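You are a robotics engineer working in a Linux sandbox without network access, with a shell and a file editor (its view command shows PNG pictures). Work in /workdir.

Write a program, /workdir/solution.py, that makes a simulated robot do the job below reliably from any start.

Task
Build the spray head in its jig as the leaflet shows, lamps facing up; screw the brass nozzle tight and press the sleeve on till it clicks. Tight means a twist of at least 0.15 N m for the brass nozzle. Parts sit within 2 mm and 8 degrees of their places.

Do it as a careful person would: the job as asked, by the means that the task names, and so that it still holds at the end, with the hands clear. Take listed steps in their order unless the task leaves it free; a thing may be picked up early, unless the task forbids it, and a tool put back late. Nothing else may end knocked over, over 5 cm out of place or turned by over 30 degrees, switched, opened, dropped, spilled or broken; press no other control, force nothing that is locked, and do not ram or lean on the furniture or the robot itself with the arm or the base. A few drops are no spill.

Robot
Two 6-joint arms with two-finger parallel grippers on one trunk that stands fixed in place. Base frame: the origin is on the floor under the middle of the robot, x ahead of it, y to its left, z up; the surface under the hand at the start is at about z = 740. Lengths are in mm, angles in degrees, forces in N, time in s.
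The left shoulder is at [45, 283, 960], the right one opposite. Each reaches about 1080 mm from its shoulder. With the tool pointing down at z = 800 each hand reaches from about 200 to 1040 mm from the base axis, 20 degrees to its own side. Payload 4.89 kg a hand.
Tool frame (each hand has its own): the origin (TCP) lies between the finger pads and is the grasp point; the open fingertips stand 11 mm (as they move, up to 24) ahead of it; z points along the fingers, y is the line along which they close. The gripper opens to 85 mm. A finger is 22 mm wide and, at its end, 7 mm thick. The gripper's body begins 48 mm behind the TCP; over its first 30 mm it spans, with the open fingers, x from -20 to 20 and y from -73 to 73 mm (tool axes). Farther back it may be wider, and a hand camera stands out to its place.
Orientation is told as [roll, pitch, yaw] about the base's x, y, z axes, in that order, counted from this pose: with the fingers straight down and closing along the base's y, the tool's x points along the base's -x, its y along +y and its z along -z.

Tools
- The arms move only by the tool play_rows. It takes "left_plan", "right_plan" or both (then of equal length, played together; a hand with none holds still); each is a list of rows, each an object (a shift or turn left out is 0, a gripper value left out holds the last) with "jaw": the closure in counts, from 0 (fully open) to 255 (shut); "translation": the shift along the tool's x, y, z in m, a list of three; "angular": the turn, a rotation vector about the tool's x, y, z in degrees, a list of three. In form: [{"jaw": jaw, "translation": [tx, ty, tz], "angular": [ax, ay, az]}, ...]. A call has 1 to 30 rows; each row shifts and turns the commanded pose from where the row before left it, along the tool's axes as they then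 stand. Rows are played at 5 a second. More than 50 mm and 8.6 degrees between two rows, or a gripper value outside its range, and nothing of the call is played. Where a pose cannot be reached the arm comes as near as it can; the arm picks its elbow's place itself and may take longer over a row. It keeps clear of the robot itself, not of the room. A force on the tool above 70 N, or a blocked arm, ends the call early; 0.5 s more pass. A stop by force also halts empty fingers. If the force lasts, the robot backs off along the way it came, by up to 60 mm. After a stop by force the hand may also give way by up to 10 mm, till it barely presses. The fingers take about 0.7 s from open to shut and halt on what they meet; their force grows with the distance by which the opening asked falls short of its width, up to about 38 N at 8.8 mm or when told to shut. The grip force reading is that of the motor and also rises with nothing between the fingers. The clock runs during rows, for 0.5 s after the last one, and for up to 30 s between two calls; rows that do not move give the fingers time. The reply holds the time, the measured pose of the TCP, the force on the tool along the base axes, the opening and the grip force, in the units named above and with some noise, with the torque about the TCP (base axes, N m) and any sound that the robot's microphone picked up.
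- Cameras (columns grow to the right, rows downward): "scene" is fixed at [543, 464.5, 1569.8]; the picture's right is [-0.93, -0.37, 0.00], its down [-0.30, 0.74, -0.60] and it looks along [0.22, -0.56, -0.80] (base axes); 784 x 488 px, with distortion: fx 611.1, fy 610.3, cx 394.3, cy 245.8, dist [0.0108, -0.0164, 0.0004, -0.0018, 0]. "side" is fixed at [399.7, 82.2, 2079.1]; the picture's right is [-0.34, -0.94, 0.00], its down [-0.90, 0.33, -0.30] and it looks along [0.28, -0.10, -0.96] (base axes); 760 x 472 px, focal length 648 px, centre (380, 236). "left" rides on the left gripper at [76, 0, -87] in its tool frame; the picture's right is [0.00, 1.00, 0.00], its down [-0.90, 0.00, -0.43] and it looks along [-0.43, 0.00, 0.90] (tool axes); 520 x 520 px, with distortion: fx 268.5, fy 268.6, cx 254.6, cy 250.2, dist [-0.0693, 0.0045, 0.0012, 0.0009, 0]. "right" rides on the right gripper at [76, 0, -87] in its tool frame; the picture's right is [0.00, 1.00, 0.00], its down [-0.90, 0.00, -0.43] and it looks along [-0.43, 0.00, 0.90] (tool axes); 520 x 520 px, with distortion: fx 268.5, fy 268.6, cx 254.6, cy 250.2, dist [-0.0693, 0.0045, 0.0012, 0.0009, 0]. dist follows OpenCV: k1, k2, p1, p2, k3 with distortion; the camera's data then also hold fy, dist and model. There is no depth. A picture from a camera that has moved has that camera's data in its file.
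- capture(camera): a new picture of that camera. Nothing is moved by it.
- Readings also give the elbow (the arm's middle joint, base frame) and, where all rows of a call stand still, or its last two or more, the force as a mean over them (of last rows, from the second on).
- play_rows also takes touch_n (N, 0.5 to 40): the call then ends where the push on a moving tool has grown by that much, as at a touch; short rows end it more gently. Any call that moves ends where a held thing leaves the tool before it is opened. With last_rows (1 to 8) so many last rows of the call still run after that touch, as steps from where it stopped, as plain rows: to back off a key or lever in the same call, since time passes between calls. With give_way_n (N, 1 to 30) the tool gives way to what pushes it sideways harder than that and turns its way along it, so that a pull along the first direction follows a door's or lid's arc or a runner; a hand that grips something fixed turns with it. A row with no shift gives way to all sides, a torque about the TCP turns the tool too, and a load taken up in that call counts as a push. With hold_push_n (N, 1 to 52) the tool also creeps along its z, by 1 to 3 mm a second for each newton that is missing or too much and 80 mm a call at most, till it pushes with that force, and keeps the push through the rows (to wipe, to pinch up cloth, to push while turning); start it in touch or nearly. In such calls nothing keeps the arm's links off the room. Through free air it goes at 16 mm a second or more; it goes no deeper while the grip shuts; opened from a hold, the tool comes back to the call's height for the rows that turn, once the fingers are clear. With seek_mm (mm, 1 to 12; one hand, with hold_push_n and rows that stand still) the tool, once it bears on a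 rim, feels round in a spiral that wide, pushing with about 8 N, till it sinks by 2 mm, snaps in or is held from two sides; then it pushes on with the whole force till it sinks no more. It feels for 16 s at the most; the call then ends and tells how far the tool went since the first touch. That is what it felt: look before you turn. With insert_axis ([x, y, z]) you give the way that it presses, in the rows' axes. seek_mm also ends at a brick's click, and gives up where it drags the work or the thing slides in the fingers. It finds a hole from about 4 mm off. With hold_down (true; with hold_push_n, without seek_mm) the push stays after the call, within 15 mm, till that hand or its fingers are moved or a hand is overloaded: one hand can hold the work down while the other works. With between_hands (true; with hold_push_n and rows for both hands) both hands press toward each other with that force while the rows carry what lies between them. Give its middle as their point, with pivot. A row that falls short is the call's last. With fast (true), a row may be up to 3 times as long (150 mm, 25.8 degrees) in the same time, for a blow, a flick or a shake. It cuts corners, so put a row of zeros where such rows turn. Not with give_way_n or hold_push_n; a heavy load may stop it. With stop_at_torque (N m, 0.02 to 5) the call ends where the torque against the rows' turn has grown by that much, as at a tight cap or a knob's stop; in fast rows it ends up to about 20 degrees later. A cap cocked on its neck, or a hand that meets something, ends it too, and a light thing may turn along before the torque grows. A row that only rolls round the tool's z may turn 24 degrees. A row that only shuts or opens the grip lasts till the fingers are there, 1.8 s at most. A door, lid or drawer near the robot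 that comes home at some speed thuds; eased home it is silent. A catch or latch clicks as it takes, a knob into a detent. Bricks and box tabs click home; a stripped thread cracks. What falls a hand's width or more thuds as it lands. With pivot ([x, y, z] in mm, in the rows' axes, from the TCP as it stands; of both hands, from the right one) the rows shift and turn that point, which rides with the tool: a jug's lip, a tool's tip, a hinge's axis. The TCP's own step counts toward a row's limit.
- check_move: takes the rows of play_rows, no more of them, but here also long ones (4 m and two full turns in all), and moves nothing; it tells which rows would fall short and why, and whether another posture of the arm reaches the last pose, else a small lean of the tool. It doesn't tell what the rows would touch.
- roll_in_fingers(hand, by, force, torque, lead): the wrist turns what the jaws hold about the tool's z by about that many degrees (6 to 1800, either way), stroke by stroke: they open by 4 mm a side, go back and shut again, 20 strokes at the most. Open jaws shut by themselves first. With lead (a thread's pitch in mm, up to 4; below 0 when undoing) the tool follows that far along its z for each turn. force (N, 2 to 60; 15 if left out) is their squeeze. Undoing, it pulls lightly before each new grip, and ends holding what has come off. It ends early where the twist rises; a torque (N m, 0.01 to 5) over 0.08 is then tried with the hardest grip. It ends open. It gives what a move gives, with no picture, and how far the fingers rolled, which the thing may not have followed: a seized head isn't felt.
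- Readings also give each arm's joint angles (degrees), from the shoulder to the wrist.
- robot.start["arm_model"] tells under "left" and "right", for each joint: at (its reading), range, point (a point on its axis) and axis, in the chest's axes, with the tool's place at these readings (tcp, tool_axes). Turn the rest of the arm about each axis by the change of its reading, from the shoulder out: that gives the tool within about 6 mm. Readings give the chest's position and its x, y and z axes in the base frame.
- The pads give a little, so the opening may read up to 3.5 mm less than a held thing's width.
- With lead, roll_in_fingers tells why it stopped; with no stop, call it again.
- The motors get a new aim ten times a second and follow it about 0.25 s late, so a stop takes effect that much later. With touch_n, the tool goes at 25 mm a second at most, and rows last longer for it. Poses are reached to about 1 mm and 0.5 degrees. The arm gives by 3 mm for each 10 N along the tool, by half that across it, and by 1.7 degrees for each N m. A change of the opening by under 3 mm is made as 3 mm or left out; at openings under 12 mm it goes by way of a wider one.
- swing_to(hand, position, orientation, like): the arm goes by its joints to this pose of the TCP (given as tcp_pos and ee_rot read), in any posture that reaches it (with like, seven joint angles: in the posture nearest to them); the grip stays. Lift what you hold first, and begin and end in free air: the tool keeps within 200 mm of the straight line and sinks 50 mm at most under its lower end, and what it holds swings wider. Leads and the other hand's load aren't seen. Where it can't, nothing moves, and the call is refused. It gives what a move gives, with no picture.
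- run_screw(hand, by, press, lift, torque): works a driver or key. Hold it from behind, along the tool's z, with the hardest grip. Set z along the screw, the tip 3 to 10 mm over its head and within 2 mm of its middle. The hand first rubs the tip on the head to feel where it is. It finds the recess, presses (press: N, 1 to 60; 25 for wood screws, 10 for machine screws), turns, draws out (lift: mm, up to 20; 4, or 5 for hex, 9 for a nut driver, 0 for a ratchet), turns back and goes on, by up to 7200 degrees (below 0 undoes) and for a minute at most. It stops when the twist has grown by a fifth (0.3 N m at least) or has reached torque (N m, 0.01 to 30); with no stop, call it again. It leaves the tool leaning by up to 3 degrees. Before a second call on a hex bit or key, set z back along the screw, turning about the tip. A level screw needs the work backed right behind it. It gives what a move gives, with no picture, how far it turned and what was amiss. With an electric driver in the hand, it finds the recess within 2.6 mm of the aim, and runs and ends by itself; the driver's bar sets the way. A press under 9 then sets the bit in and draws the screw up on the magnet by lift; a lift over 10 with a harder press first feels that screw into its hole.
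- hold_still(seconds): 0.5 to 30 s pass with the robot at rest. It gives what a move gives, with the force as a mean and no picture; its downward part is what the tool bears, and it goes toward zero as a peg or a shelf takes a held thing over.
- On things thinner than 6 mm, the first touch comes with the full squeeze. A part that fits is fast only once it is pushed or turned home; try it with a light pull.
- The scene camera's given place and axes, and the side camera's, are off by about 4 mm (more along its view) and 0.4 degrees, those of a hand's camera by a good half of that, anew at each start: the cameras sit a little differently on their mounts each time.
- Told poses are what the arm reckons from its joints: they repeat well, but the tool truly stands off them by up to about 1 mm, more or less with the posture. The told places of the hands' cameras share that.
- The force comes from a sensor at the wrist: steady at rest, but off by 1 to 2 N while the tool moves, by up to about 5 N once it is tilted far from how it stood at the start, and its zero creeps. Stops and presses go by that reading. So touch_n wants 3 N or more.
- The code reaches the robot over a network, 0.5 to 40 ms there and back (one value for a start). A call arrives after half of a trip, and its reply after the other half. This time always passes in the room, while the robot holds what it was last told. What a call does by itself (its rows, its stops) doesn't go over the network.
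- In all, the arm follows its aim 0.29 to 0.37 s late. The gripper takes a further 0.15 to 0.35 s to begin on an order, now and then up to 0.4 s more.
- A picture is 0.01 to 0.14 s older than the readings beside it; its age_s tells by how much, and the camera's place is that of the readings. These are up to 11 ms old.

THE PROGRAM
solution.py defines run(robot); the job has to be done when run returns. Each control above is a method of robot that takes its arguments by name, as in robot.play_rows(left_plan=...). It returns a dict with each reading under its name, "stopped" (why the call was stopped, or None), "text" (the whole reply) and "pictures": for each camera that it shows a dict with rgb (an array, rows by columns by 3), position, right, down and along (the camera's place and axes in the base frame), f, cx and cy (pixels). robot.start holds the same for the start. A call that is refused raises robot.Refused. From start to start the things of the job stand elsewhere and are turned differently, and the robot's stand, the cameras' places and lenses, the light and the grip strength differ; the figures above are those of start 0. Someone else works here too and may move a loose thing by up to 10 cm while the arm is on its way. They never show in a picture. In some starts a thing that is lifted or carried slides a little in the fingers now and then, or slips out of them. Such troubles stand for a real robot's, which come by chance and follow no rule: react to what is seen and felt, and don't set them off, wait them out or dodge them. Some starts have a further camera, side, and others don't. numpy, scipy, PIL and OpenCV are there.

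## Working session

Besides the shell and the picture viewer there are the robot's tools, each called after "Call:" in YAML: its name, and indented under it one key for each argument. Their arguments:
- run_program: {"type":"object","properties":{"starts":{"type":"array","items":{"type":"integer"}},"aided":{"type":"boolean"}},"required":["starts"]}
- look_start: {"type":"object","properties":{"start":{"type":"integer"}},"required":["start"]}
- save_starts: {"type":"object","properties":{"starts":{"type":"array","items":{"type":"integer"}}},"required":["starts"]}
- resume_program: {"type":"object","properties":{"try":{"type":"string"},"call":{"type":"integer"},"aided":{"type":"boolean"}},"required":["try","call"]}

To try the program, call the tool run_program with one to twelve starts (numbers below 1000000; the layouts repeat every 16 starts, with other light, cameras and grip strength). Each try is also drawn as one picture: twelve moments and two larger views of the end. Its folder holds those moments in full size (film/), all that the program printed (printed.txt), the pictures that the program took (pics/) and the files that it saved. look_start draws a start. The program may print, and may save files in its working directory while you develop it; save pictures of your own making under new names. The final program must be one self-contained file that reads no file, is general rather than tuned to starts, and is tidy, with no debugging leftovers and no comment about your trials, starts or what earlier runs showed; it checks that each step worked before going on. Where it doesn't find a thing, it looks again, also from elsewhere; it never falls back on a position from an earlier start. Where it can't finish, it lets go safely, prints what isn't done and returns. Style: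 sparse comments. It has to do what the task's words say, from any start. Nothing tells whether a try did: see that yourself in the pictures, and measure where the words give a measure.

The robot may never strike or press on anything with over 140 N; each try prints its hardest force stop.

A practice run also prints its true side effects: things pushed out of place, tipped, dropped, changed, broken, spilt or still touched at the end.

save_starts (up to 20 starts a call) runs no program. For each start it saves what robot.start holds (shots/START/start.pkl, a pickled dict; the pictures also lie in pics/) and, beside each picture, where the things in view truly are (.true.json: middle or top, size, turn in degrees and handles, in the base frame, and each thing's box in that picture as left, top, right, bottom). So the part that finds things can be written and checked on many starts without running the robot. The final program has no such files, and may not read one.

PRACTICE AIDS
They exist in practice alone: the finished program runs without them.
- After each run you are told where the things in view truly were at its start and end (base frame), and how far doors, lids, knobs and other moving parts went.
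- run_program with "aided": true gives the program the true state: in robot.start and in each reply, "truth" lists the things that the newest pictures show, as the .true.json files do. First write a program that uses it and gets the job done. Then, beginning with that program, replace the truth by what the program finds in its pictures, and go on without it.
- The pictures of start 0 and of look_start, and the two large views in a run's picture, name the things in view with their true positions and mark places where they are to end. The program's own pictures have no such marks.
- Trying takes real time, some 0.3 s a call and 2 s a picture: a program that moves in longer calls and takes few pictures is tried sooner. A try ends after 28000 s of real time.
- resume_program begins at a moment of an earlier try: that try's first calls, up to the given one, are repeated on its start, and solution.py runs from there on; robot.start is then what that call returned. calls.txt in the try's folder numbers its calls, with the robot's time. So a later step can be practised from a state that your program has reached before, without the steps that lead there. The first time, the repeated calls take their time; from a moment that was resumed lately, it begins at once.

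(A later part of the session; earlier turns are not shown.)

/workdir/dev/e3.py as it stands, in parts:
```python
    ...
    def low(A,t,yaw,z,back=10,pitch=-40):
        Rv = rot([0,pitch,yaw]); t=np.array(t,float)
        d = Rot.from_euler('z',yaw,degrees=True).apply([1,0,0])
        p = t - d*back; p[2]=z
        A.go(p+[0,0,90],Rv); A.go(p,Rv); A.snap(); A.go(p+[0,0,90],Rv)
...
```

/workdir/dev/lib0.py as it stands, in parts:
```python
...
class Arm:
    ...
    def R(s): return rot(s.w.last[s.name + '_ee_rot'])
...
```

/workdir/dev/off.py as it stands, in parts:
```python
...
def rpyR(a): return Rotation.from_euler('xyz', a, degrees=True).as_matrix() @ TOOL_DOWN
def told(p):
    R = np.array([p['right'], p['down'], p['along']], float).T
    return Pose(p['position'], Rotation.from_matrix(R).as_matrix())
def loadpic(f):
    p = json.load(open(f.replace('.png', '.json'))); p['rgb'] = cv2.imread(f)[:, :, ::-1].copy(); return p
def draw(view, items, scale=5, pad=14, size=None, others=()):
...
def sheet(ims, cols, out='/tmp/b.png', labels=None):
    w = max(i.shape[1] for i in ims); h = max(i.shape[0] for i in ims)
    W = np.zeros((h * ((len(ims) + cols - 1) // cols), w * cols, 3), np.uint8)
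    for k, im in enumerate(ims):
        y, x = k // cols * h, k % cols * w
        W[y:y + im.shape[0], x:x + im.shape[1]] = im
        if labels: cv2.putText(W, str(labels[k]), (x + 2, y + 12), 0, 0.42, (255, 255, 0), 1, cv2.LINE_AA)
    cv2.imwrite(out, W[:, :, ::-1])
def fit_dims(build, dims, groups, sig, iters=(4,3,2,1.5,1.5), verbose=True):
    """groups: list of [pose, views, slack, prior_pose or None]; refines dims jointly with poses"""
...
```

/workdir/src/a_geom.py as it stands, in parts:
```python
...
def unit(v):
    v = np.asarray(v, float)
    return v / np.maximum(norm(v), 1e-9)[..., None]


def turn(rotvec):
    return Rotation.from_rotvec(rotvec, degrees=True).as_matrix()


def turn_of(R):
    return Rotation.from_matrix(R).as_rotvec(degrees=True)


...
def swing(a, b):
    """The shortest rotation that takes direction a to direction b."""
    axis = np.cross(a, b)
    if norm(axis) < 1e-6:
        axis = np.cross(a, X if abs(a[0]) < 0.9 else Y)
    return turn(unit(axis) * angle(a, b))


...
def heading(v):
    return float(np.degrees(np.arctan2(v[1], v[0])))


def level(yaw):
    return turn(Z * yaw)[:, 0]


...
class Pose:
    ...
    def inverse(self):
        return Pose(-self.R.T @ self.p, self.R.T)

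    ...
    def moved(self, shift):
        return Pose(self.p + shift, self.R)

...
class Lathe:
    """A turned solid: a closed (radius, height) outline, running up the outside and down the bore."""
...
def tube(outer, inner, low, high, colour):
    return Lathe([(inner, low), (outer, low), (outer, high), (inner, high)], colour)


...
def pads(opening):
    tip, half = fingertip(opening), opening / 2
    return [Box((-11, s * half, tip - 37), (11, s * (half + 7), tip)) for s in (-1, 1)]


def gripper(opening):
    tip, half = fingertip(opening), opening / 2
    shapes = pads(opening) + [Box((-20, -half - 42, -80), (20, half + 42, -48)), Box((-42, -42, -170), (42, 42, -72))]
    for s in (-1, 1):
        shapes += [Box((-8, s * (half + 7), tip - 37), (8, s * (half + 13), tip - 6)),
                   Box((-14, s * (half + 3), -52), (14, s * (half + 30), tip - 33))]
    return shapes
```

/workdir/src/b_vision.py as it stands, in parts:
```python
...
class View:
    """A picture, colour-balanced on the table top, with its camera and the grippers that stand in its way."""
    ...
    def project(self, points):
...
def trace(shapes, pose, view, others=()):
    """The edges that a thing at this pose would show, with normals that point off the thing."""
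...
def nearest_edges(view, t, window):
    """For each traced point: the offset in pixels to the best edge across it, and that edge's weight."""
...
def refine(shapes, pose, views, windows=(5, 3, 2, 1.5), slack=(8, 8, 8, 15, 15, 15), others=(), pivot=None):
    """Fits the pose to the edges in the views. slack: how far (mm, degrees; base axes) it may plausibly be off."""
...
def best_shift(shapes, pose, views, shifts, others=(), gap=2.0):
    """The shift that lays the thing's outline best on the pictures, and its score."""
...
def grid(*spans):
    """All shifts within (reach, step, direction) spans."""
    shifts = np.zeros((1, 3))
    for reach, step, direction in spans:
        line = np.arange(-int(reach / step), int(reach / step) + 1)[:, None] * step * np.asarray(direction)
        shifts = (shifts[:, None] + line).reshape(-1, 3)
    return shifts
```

View /tmp/b.png

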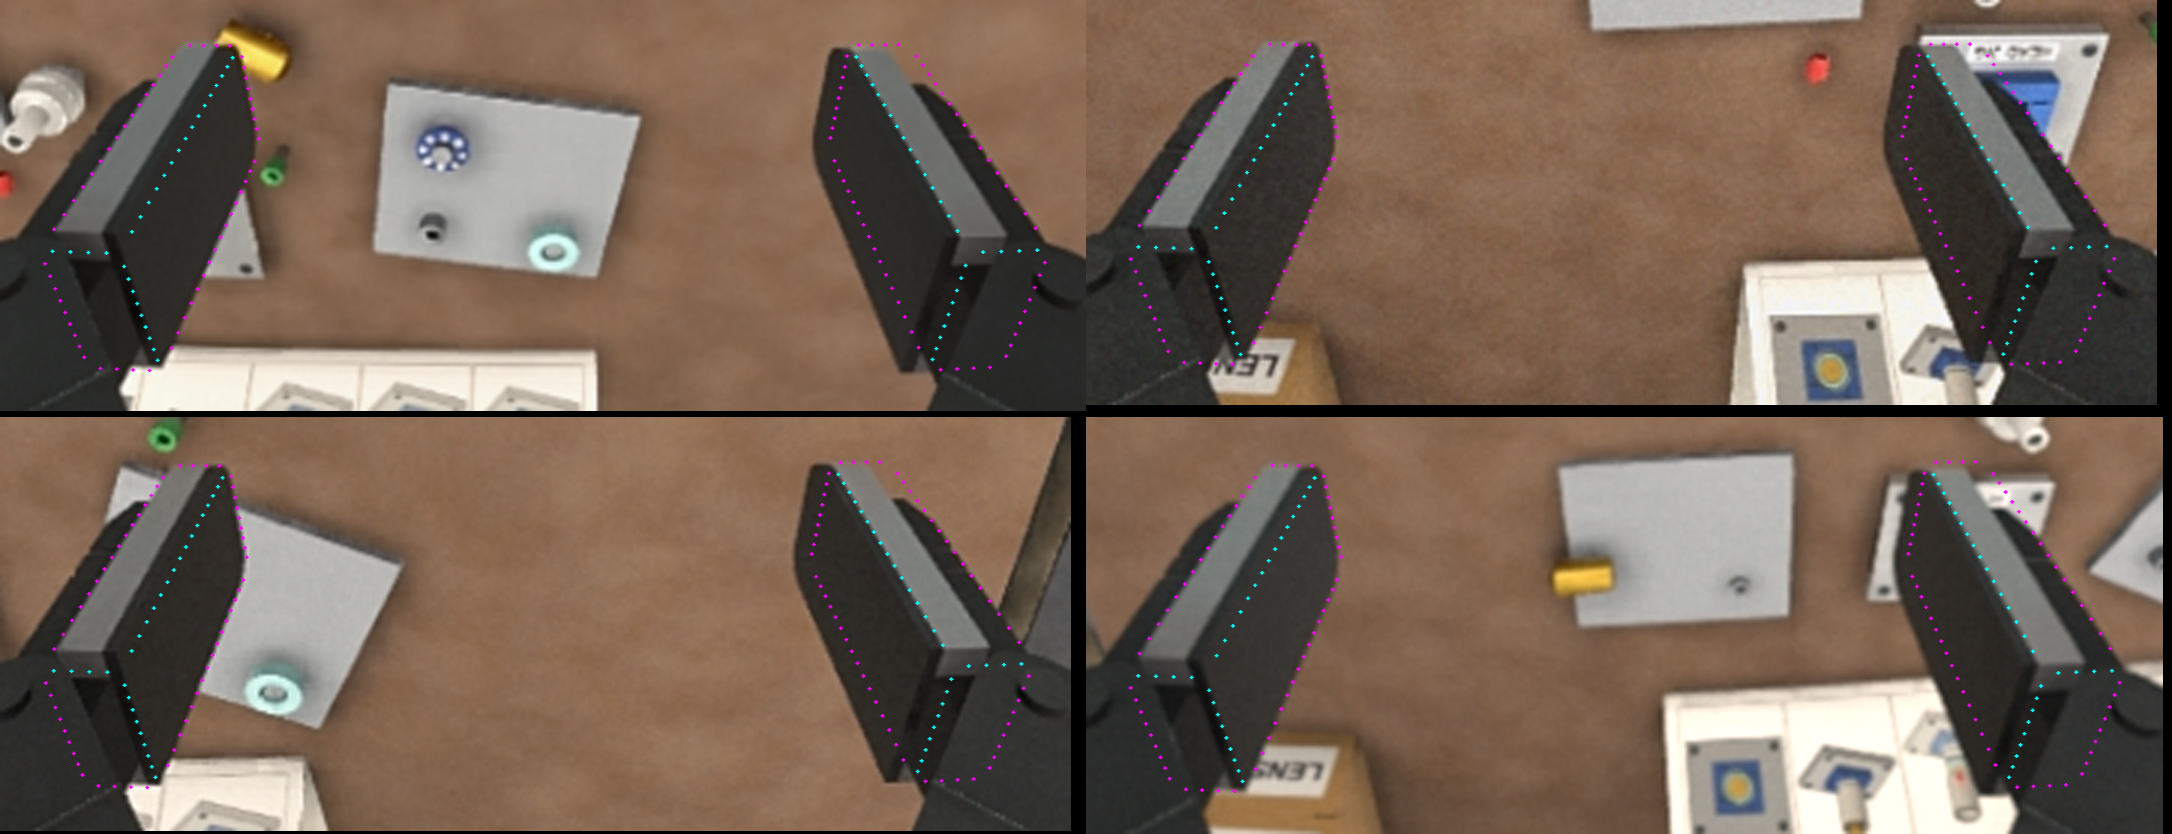

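```bash
cd /workdir && cat > /tmp/t.py <<'EOF'
exec(open('/workdir/dev/off.py').read())
ims=[]
for i in (0,2,3):
    s=pickle.load(open(f'shots/{i}/start.pkl','rb'))
    for h in ('left','right'):
        p=s['pictures'][h]; tool=Pose(s[h+'_tcp_pos'],rpyR(s[h+'_ee_rot']))
        mount=tool.inverse()@told(p)
        v=View(p,mount)
        ims.append(draw(v,[(pads(85.3),Pose((0,0,0)))],scale=2.9))
sheet(ims,2)
EOF
python3 /tmp/t.py
```

```text
(no output)
```

View /tmp/b.png

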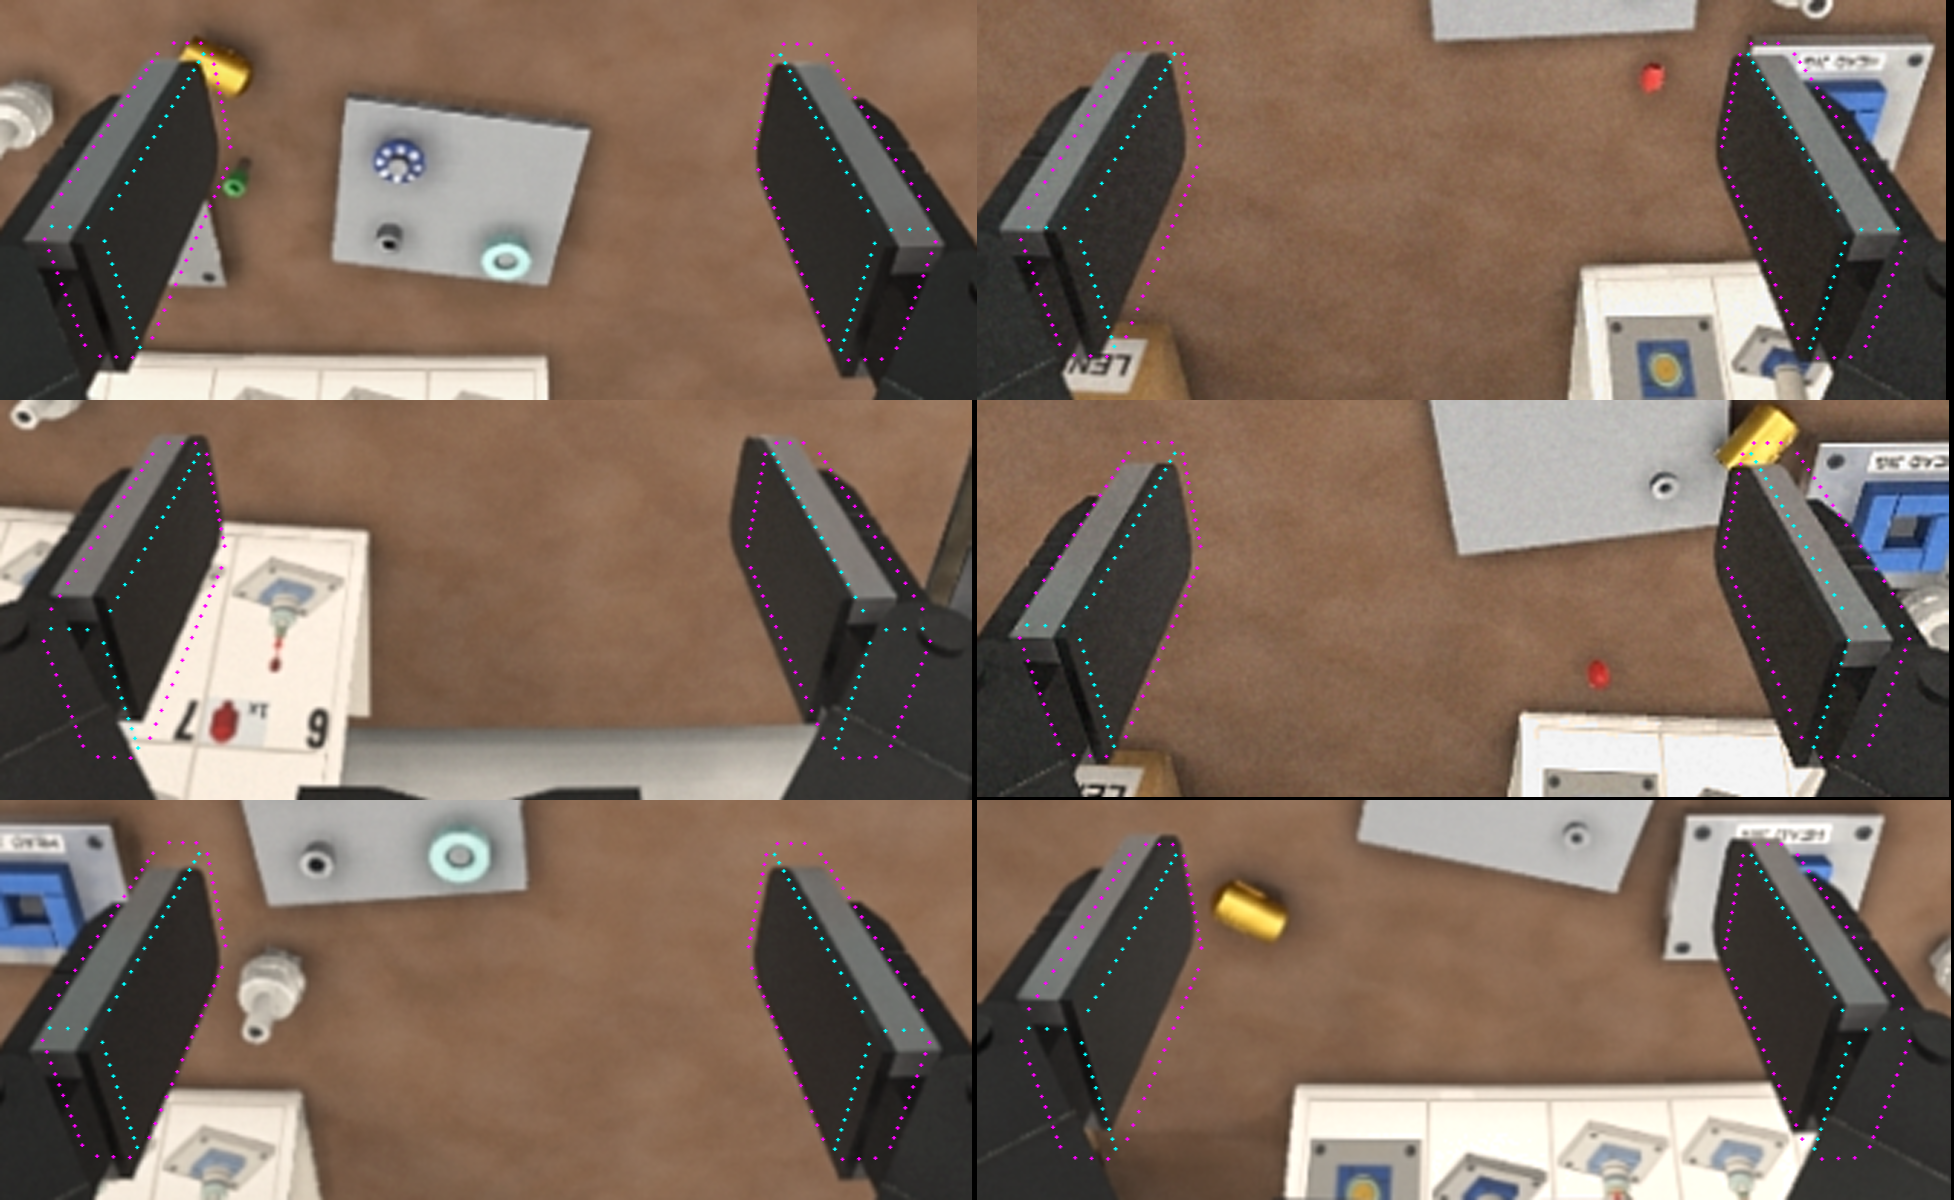

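```bash
cd /workdir && cat > /tmp/t.py <<'EOF'
exec(open('/workdir/dev/off.py').read())
class Rim(Box):
    def __init__(s,low,high,sg,splay,tip):
        super().__init__(low,high)
        e=s.fixed
        keep=(e.point[:,2]>tip-25)&~((e.point[:,0]>5)&(np.abs(e.tangent[:,2])>.5)&((np.abs(e.point[:,1])<min(abs(low[1]),abs(high[1]))+1)|(e.point[:,2]<tip-12)))
        e=Edges(*(c[keep] for c in e)); pt=e.point.copy(); pt[:,1]+=sg*splay*(tip-pt[:,2])/37
        s.fixed=e._replace(point=pt)
    def hides(s,p,eye,m): return np.zeros(len(p),bool)
def build(half,tip,th,w,splay):
    return [Rim((-w,s*half,tip-37),(w,s*(half+th),tip),s,splay,tip) for s in (-1,1)]
G=[];M=[]
d=[42.65,10.5,7,10.5,0]
A=unit([-76,0,100]); B=np.cross(Y,A)
t0=time.time()
for i in range(16):
    s=pickle.load(open(f'shots/{i}/start.pkl','rb'))
    for h in ('left','right'):
        p=s['pictures'][h]; tool=Pose(s[h+'_tcp_pos'],rpyR(s[h+'_ee_rot']))
        mount=tool.inverse()@told(p); M.append(mount)
        v=View(p,mount)
        sc,ps=max([best_shift(build(*d),Pose(A*k),[v],grid((6,.7,B),(6,.7,Y))) for k in np.arange(-10,10.1,1.5)],key=lambda x:x[0])
        G.append([ps,[v],(2.5,1.5,3,.2,.2,.2),Pose((0,0,0))])
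print(time.time()-t0)
d=fit_dims(build,d,G,[.01,3,2,2,1],iters=(4,3,3,2,2,1.5,1.5))
res=np.array([np.r_[g[0].p,turn_of(g[0].R),(g[0].inverse()@m).p] for g,m in zip(G,M)])
print(res[:8]); print(res.mean(0),res.std(0))
sheet([draw(g[1][0],[(build(*d),g[0])],scale=3) for g in G[:8]],2)
EOF
python3 /tmp/t.py
```

```text
4.96299147605896
dims [42.65 10.53  8.43  9.69 -0.14] +- [0.01 0.52 0.03 0.03 0.05] rms 0.2
[[ -0.44  -0.72  -1.98  -0.04  -0.     0.16  75.85   1.85 -85.33]
 [ -0.17  -1.65  -0.33  -0.03   0.05   0.11  76.75   1.06 -87.1 ]
 [ -0.58   0.33  -0.93   0.2   -0.02  -0.19  77.1   -1.07 -86.54]
 [ -4.13  -1.83  -3.28  -0.05  -0.05   0.09  78.7    1.5  -84.31]
 [ -0.96  -1.69   5.77  -0.07  -0.02   0.15  77.44   1.47 -92.99]
 [ -2.92  -1.58   0.88  -0.07   0.01   0.11  78.04   0.97 -88.47]
 [ -1.41  -0.04  -1.99   0.12  -0.02  -0.07  77.89   0.55 -85.13]
 [  0.55  -1.61   3.6   -0.16   0.03   0.17  75.2    0.88 -91.01]]
[ -0.33   0.12   0.     0.03  -0.01  -0.01  76.17  -0.07 -87.39] [1.71 1.52 2.71 0.11 0.03 0.12 1.55 1.15 2.68]
```

View /tmp/b.png

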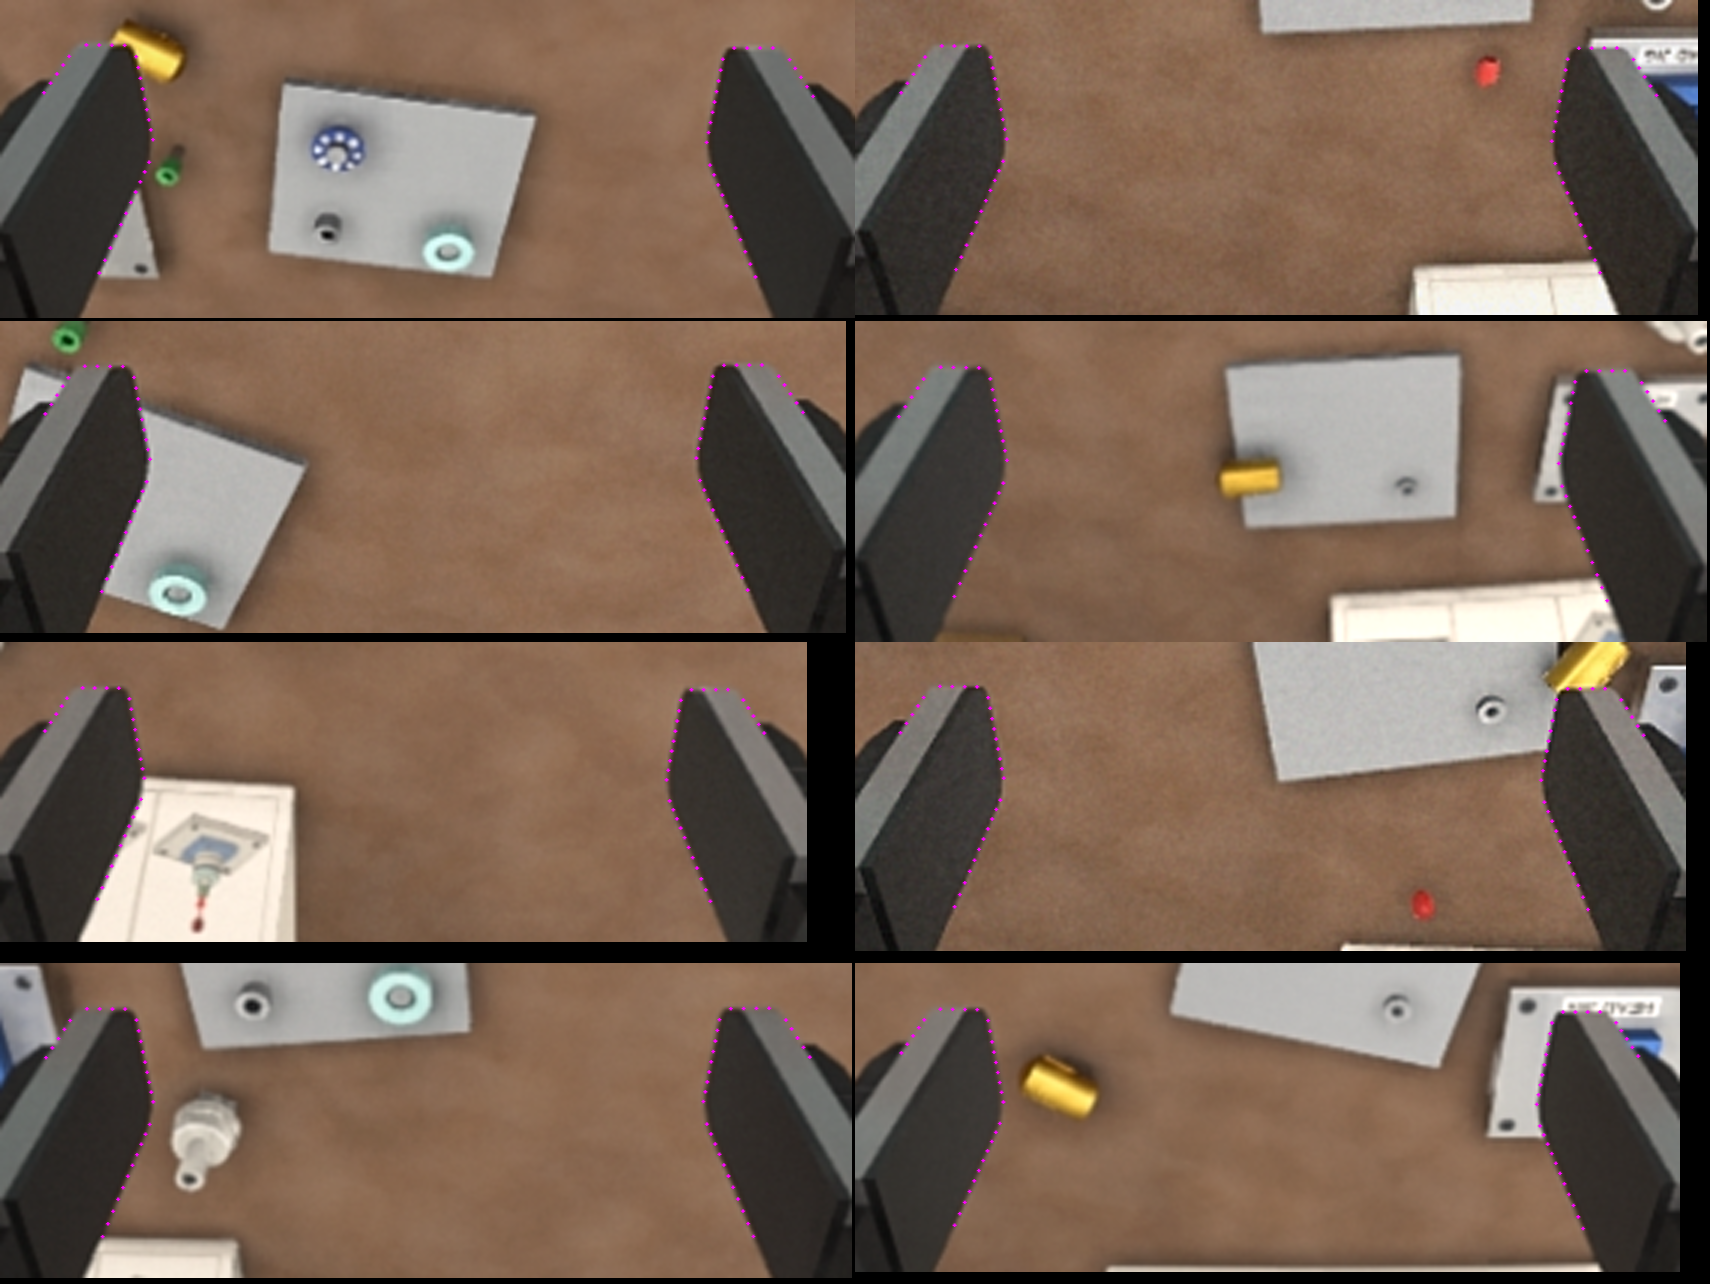

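```bash
cd /workdir && cat >> src/b_vision.py <<'EOF'


class Fingertips:
    """The clean outline of the open fingertips, as the hand's own camera sees it."""

    def __init__(self, half=42.65, tip=10.5, width=9.7, thick=8.4):
        rows = []
        for s in (-1, 1):
            for k in np.linspace(0.1, 0.9, 8):
                rows += [((width * (2 * k - 1), s * half, tip), X, -s * Y, Z),
                         ((-width, s * half, tip - 25 * k), Z, -s * Y, -X),
                         ((width, s * (half + thick * k), tip), Y, X, Z),
                         ((width, s * (half + thick), tip - 12 * k), Z, X, s * Y)]
        self.fixed = Edges(*np.array(rows, float).transpose(1, 0, 2), np.full(len(rows), "dark"))

    def edges(self, eye):
        return self.fixed

    def hides(self, points, eye, margin):
        return np.zeros(len(points), bool)


def calibrate_mount(picture, told):
    """Where the camera sits on the hand, from a picture of its fully open fingers."""
    view, shapes = View(picture, told), [Fingertips()]
    along = unit(Z * 10 - told.p)
    across = grid((7, 0.7, np.cross(Y, along)), (7, 0.7, Y))
    tries = [best_shift(shapes, Pose(along * k), [view], across) for k in np.arange(-12, 12.1, 1.5)]
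    fits = [refine(shapes, pose, [view], (3, 2, 1.5, 1.5), (4, 4, 4, 0.15, 0.15, 0.15))
            for _, pose in sorted(tries, key=lambda t: -t[0])[:3]]
    best = max(fits, key=lambda f: f.score)
    return best.pose.inverse() @ told, best
EOF
cat >> dev/off.py <<'EOF'
_m = {}
def oldview(f, start=0):
    h = 'left' if 'left' in f else 'right'
    if (start, h) not in _m:
        s = pickle.load(open(f'/workdir/shots/{start}/start.pkl', 'rb')); p = s['pictures'][h]
        t = Pose(s[h + '_tcp_pos'], rpyR(s[h + '_ee_rot'])).inverse() @ told(p)
        _m[start, h] = t, calibrate_mount(p, t)[0]
    t, m = _m[start, h]; p = loadpic(f); tool = told(p) @ t.inverse()
    v = View(p, tool @ m, [(gripper(85.3), tool)]); v.tool = tool
    return v
EOF
cat > /tmp/t.py <<'EOF'
exec(open('/workdir/dev/off.py').read())
V=lambda r,n,h='left': oldview(glob.glob(f'runs/{r:03d}*/pics/{n:03d}_{h}.png')[0])
ims=[]
def go(name,build,d,sig,pose,views,slack,sh=None):
    sc,pose=best_shift(build(*d),pose,views,sh if sh is not None else grid((3,1,X),(3,1,Y),(2,1,Z)))
    G=[[pose,views,slack,None]]
    print(name,end=' '); d=fit_dims(build,d,G,sig,iters=(4,3,3,2,2,1.5,1.5)); p=G[0][0]
    print('   ',p.p,p.axis,heading(p.R[:,0]))
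    for v in views[:4]: ims.append(draw(v,[(build(*d),p)],size=320,pad=6))
    return d,p
def body(w,zf,rf,z1,rs,z2,rt,z3,rb):
    return [Box((-w,-w,0),(w,w,zf),'white'),Lathe([(0,zf),(rf,zf),(rf,z1),(rs,z1),(rs,z2),(rt,z2),(rt,z3),(rb,z3),(rb,z2),(0,z2)],'white')]
go('body',body,[11,12,18,19,16,32,7,56,4.5],[1,2,1,2,1,2,1,.1,1],Pose((729,-52,740),turn(Z*79)),[V(3,75),V(3,80),V(2,13),V(2,15),V(2,24)],(3,3,3,.1,.1,3))
def strainer(rs,z1,rh,z2,ri): return [Lathe([(0,0),(rs,0),(rs,z1),(0,z1)],'steel'),Lathe([(0,z1),(rh,z1),(rh,z2),(ri,z2),(ri,z1+3),(0,z1+3)],'green')]
go('strainer',strainer,[4,14,6,25,3],[1,2,1,.1,1],Pose((778,76,740)),[V(3,84),V(3,94),V(3,99),V(2,22),V(2,15)],(3,3,3,.1,.1,.1))
def core(rp,z1,r,z2,rt,z3): return [Lathe([(0,0),(rp,0),(rp,z1),(r,z1),(r,z2),(rt,z3),(0,z3)],'red')]
a=level(82+90)
for sg in (1,-1):
  go('core',core,[2.6,5,6,14,3,18],[1,2,1,2,2,.3],Pose(np.array((810,-115,746))-sg*a*9,swing(Z,sg*a)),[V(4,63,'right'),V(4,70,'right')],(3,3,3,3,3,3))
def nozzle(ri,r,z1,rt,z2): return [Lathe([(ri,0),(r,0),(r,z1),(rt,z2),(0,z2),(0,30),(ri,30)],'gold')]
a=level(38)*np.array([1,1,1]); a=level(128)
go('nozzle',nozzle,[7.5,11.2,36,3,42],[1,1,2,3,1],Pose(np.array((698,75,751.3))-a*21,swing(Z,a)),[V(3,94),V(3,99),V(2,13),V(2,18),V(2,22),V(2,24)],(3,3,3,3,3,3))
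sheet(ims,6)
EOF
python3 /tmp/t.py
```

```text
body dims [10.89 14.07 18.63 21.   16.21 30.67  7.   55.81  4.72] +- [0.06 0.12 0.03 0.11 0.03 0.09 1.   0.08 0.06] rms 0.46
    [726.6  -53.73 740.36] [0. 0. 1.] 78.88481793602784
strainer dims [ 4.1  15.18  6.14 25.02  2.85] +- [0.07 0.13 0.03 0.08 0.08] rms 0.47
    [777.6   74.13 739.11] [-0.01  0.    1.  ] 0.0007228896658721237
core dims [ 2.38  5.81  6.03 15.14  3.63 17.71] +- [0.12 0.15 0.07 0.21 0.35 0.15] rms 0.37
    [ 817.04 -117.36  746.01] [-0.98  0.17 -0.02] 88.69794679025775
core dims [ 3.72  2.53  6.07 11.97  1.22 17.8 ] +- [0.24 0.17 0.08 0.18 0.23 0.13] rms 0.37
    [ 799.65 -114.12  745.7 ] [ 0.98 -0.19  0.01] 76.67397002203127
nozzle dims [ 7.5  11.19 35.89  2.11 40.99] +- [1.   0.06 0.46 0.16 0.46] rms 0.69
    [715.32  55.82 754.41] [-0.62  0.78 -0.05] 40.827468189887895
```

View /tmp/b.png

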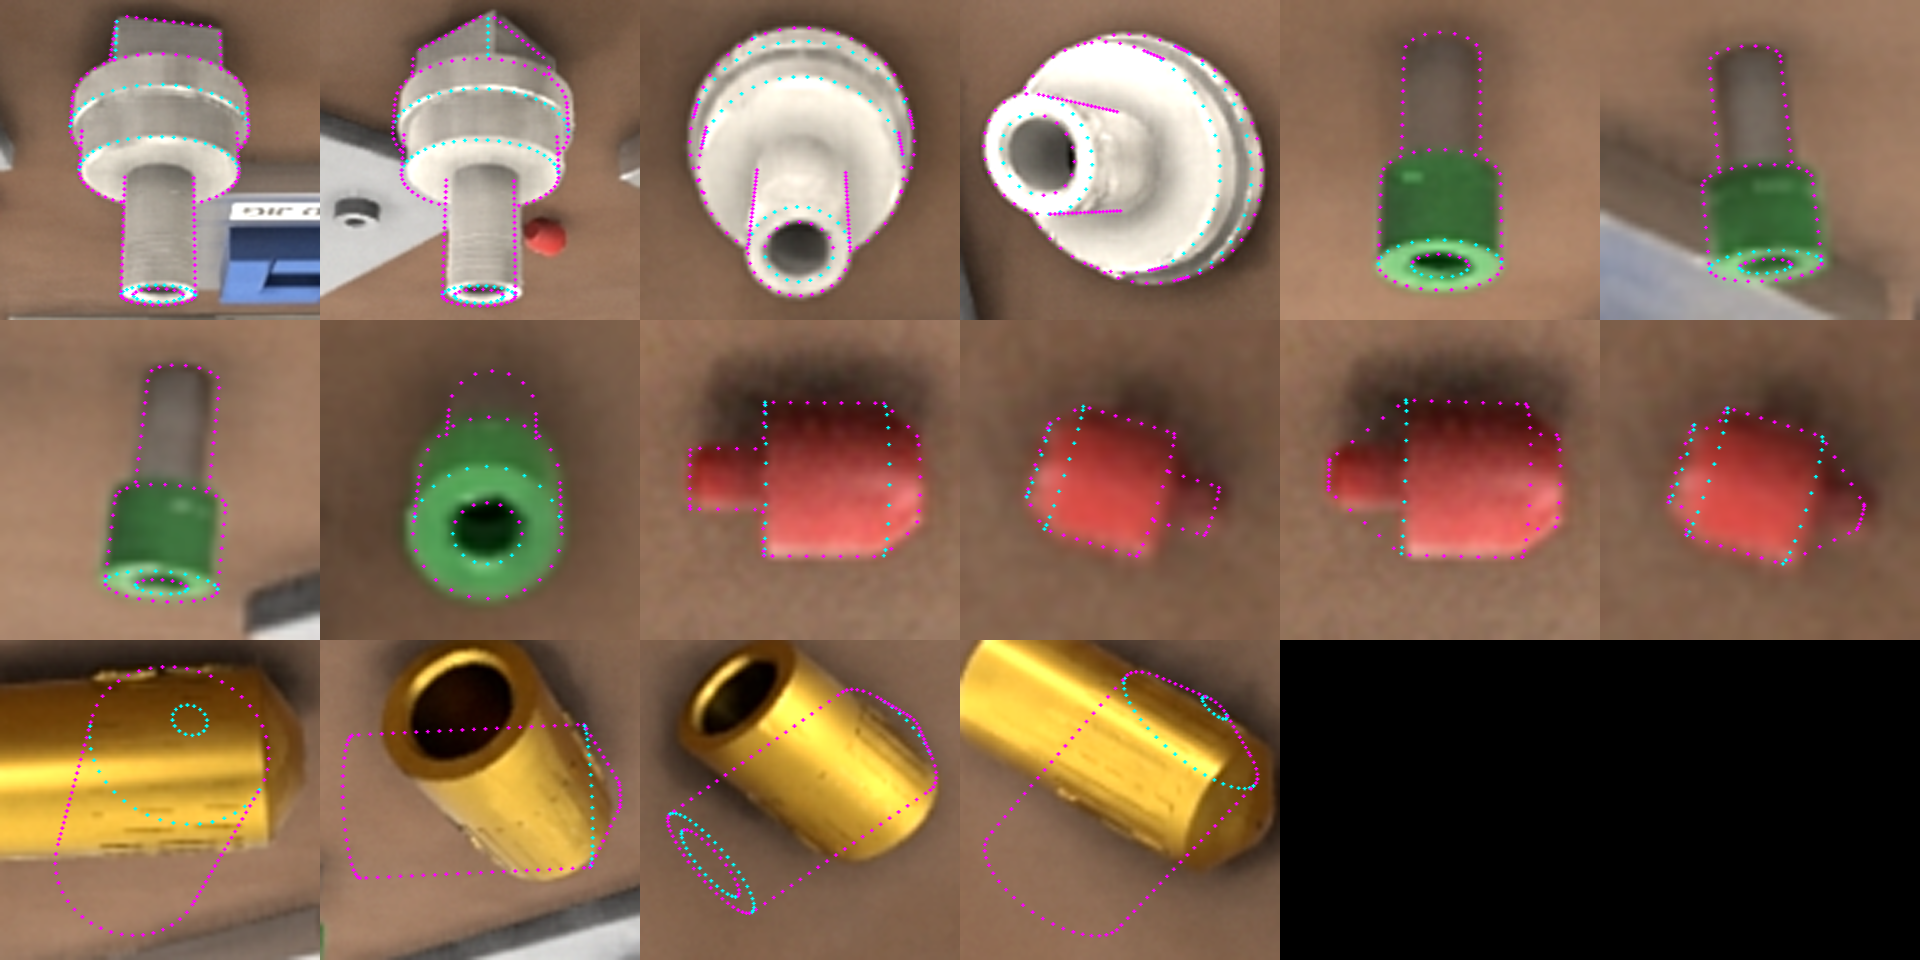

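```bash
cd /workdir && cat >> dev/off.py <<'EOF'
def bundle(objs, views, mount, mslack=(4,4,4,.4,.4,.4), iters=(4,3,2,1.5,1.5), vslack=None):
    """objs: [shapes, pose, slack, view idx]; views have .tool"""
    m0 = mount; n = len(objs); nv = len(views); off = np.zeros((nv, 3))
    for window in iters:
        N = 6 * n + 6 + 3 * nv; H = np.zeros((N, N)); b = np.zeros(N); es = []
        for i, v in enumerate(views): v.camera = (v.tool @ mount).moved(off[i])
        for k, (sh, pose, slack, idx) in enumerate(objs):
            H[6*k:6*k+6, 6*k:6*k+6] += np.diag(np.array(slack, float) ** -2)
            for i in idx:
                v = views[i]; t = trace(sh, pose, v)
                if not len(t.point): continue
                o, w = nearest_edges(v, t, window); w = 6 * w / (1 + (o / (0.35 * window)) ** 2)
                pts = pose.out(t.point)
                sl = np.stack([((v.project(pts + 0.1 * e) - t.pixel) * t.normal).sum(1) * 10 for e in (X, Y, Z)], 1)
                J = np.zeros((len(o), N)); J[:, 6*k:6*k+6] = np.c_[sl, np.radians(np.cross(pts - pose.p, sl))]
                J[:, 6*n:6*n+6] = -np.c_[sl @ v.tool.R, np.radians(np.cross(pts - v.camera.p, sl)) @ v.tool.R]
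                J[:, 6*n+6+3*i:6*n+9+3*i] = -sl
                H += J.T @ (J * w[:, None]); b += J.T @ (w * o); es.append(np.sqrt((w*o*o).sum() / w.sum()))
        s2 = np.array(mslack, float) ** -2
        H[6*n:6*n+6, 6*n:6*n+6] += np.diag(s2); b[6*n:6*n+6] -= s2 * np.r_[mount.p - m0.p, turn_of(mount.R @ m0.R.T)]
        vs = (vslack or 1e-3) ** -2
        H[6*n+6:, 6*n+6:] += np.eye(3 * nv) * vs; b[6*n+6:] -= vs * off.ravel()
        s = np.linalg.solve(H, b)
        for k, o in enumerate(objs): o[1] = Pose(o[1].p + s[6*k:6*k+3], turn(s[6*k+3:6*k+6]) @ o[1].R)
        mount = Pose(mount.p + s[6*n:6*n+3], turn(s[6*n+3:6*n+6]) @ mount.R); off += s[6*n+6:].reshape(-1, 3)
    for i, v in enumerate(views): v.camera = (v.tool @ mount).moved(off[i])
    print('mount', mount.p, 'd', mount.p - m0.p, turn_of(mount.R @ m0.R.T), '+-', np.sqrt(np.diag(np.linalg.inv(H)))[6*n:6*n+6], 'rms', np.mean(es).round(2))
    return mount, off
EOF
cat > /tmp/t.py <<'EOF'
exec(open('/workdir/dev/off.py').read())
V=lambda r,n,h='left': oldview(glob.glob(f'runs/{r:03d}*/pics/{n:03d}_{h}.png')[0])
def body(w,zf,rf,z1,rs,z2,rt,z3,rb):
    return [Box((-w,-w,0),(w,w,zf),'white'),Lathe([(0,zf),(rf,zf),(rf,z1),(rs,z1),(rs,z2),(rt,z2),(rt,z3),(rb,z3),(rb,z2),(0,z2)],'white')]
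def strainer(rs,z1,rh,z2,ri): return [Lathe([(0,0),(rs,0),(rs,z1),(0,z1)],'steel'),Lathe([(0,z1),(rh,z1),(rh,z2),(ri,z2),(ri,z1+3),(0,z1+3)],'green')]
def nozzle(ri,r,z1,rt,z2): return [Lathe([(ri,0),(r,0),(r,z1),(rt,z2),(0,z2),(0,30),(ri,30)],'gold')]
def jig(o,i,z0,z1): return [Box((-o,i,z0),(i,o,z1),'blue',90*k) for k in range(4)]
views=[V(3,n) for n in (75,80,84,89,94,99)]+[V(2,n) for n in (11,13,15,18,20,22,24)]
print(_m[0,'left'][0].p,_m[0,'left'][1].p)
a=level(38)
objs=[[body(11,14,18.5,21,16.2,31,7,56,4.7),Pose((727,-53.5,740),turn(Z*79)),(3,3,3,.1,.1,3),[0,1,6,7,8,12]],
[strainer(4,15,6,25,2.9),Pose((778,74.5,740)),(3,3,3,.1,.1,.1),[2,4,5,6,7,8,9,11,12]],
[nozzle(7.5,11.2,37,3,42),Pose(np.array((698,75,751.3))-a*21,swing(Z,a)),(3,3,3,3,3,3),[4,5,6,7,8,9,11,12]],
[[tube(16,8,0,1.6,'blue')],Pose((761,179,758)),(3,3,3,.1,.1,.1),[3,5,6,9,10,11]],
[[tube(16,7.7,0,9,'mint')],Pose((844,245,752)),(3,3,3,.1,.1,.1),[6,9,10,11]]]
for o in objs: o[1]=best_shift(o[0],o[1],[views[i] for i in o[3]],grid((3,1,X),(3,1,Y),(2,1,Z)))[1]
m,off=bundle(objs,views,_m[0,'left'][1],iters=(5,4,3,2,1.5,1.5))
for o in objs: print(o[1].p,o[1].out([0,0,21]))
m,off=bundle(objs,views,m,vslack=.3)
for o in objs: print(o[1].p)
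print(off.T)
for nm,b,d,sg,k in (('body',body,[11,14,18.5,21,16.2,31,7,56,4.7],[1,2,1,2,1,2,1,.1,1],0),('str',strainer,[4,15,6,25,3],[1,2,1,.1,1],1),('noz',nozzle,[7.5,11.2,37,3,42],[1,1,2,3,1],2),
   ('lamp',lambda r,i,h:[tube(r,i,0,h,'blue')],[16,8,1.6],[1,1,1],3),('lens',lambda r,i,h:[tube(r,i,0,h,'mint')],[16.1,7.6,9],[1,1,1],4)):
    G=[[objs[k][1],[views[i] for i in objs[k][3]],objs[k][2],None]]
    d=fit_dims(b,d,G,sg); objs[k][0]=b(*d); objs[k][1]=G[0][0]; print(nm,G[0][0].p)
sheet([draw(views[i],[(o[0],o[1])],size=300,pad=6) for o in objs[2:] for i in (o[3]+o[3])[:6]],6)
EOF
python3 /tmp/t.py
```

```text
[ 75.41   1.28 -87.3 ] [ 75.91   1.93 -85.32]
mount [ 75.29   1.54 -85.27] d [-0.62 -0.39  0.06] [-0.26 -0.33 -0.23] +- [0.07 0.08 0.1  0.01 0.02 0.01] rms 0.45
[728.41 -53.3  740.61] [728.33 -53.21 761.61]
[778.29  74.93 740.38] [778.14  74.8  761.38]
[681.35  59.96 752.31] [696.42  74.59 751.99]
[761.17 177.75 758.41] [761.17 177.68 779.41]
[844.57 243.65 752.32] [844.52 243.63 773.32]
mount [ 74.53   2.5  -85.92] d [-0.76  0.96 -0.65] [0.1  0.22 0.04] +- [0.28 0.29 0.31 0.04 0.06 0.05] rms 0.41
[728.37 -52.61 741.26]
[778.35  75.37 740.79]
[682.88  59.26 752.73]
[761.32 178.49 758.32]
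[845.42 244.73 751.37]
[[-0.18 -0.19  0.09 -0.38  0.36  0.24  0.4   0.13 -0.23 -0.4  -0.04  0.12  0.07]
 [ 0.01 -0.19 -0.21  0.28 -0.5  -0.2   0.34  0.15 -0.16  0.14  0.53 -0.15 -0.03]
 [ 0.15 -0.05  0.06 -0.45 -0.26  0.39  0.35 -0.06  0.22  0.35  0.01 -0.54 -0.18]]
dims [11.01 13.82 18.62 20.93 16.21 30.59  7.08 55.69  4.56] +- [0.05 0.1  0.02 0.1  0.02 0.08 0.02 0.07 0.06] rms 0.27
body [728.37 -52.64 741.51]
dims [ 4.1  15.17  6.09 24.94  2.96] +- [0.05 0.11 0.02 0.08 0.06] rms 0.31
str [778.44  75.36 740.79]
dims [ 7.64 11.11 37.16  1.47 42.1 ] +- [0.1  0.03 0.06 0.31 0.14] rms 0.56
noz [684.37  58.08 752.73]
dims [15.89  7.54  1.8 ] +- [0.03 0.04 0.09] rms 0.38
lamp [761.3  178.51 758.2 ]
dims [15.97  7.98  8.77] +- [0.04 0.06 0.13] rms 0.29
lens [845.42 244.72 751.58]
```

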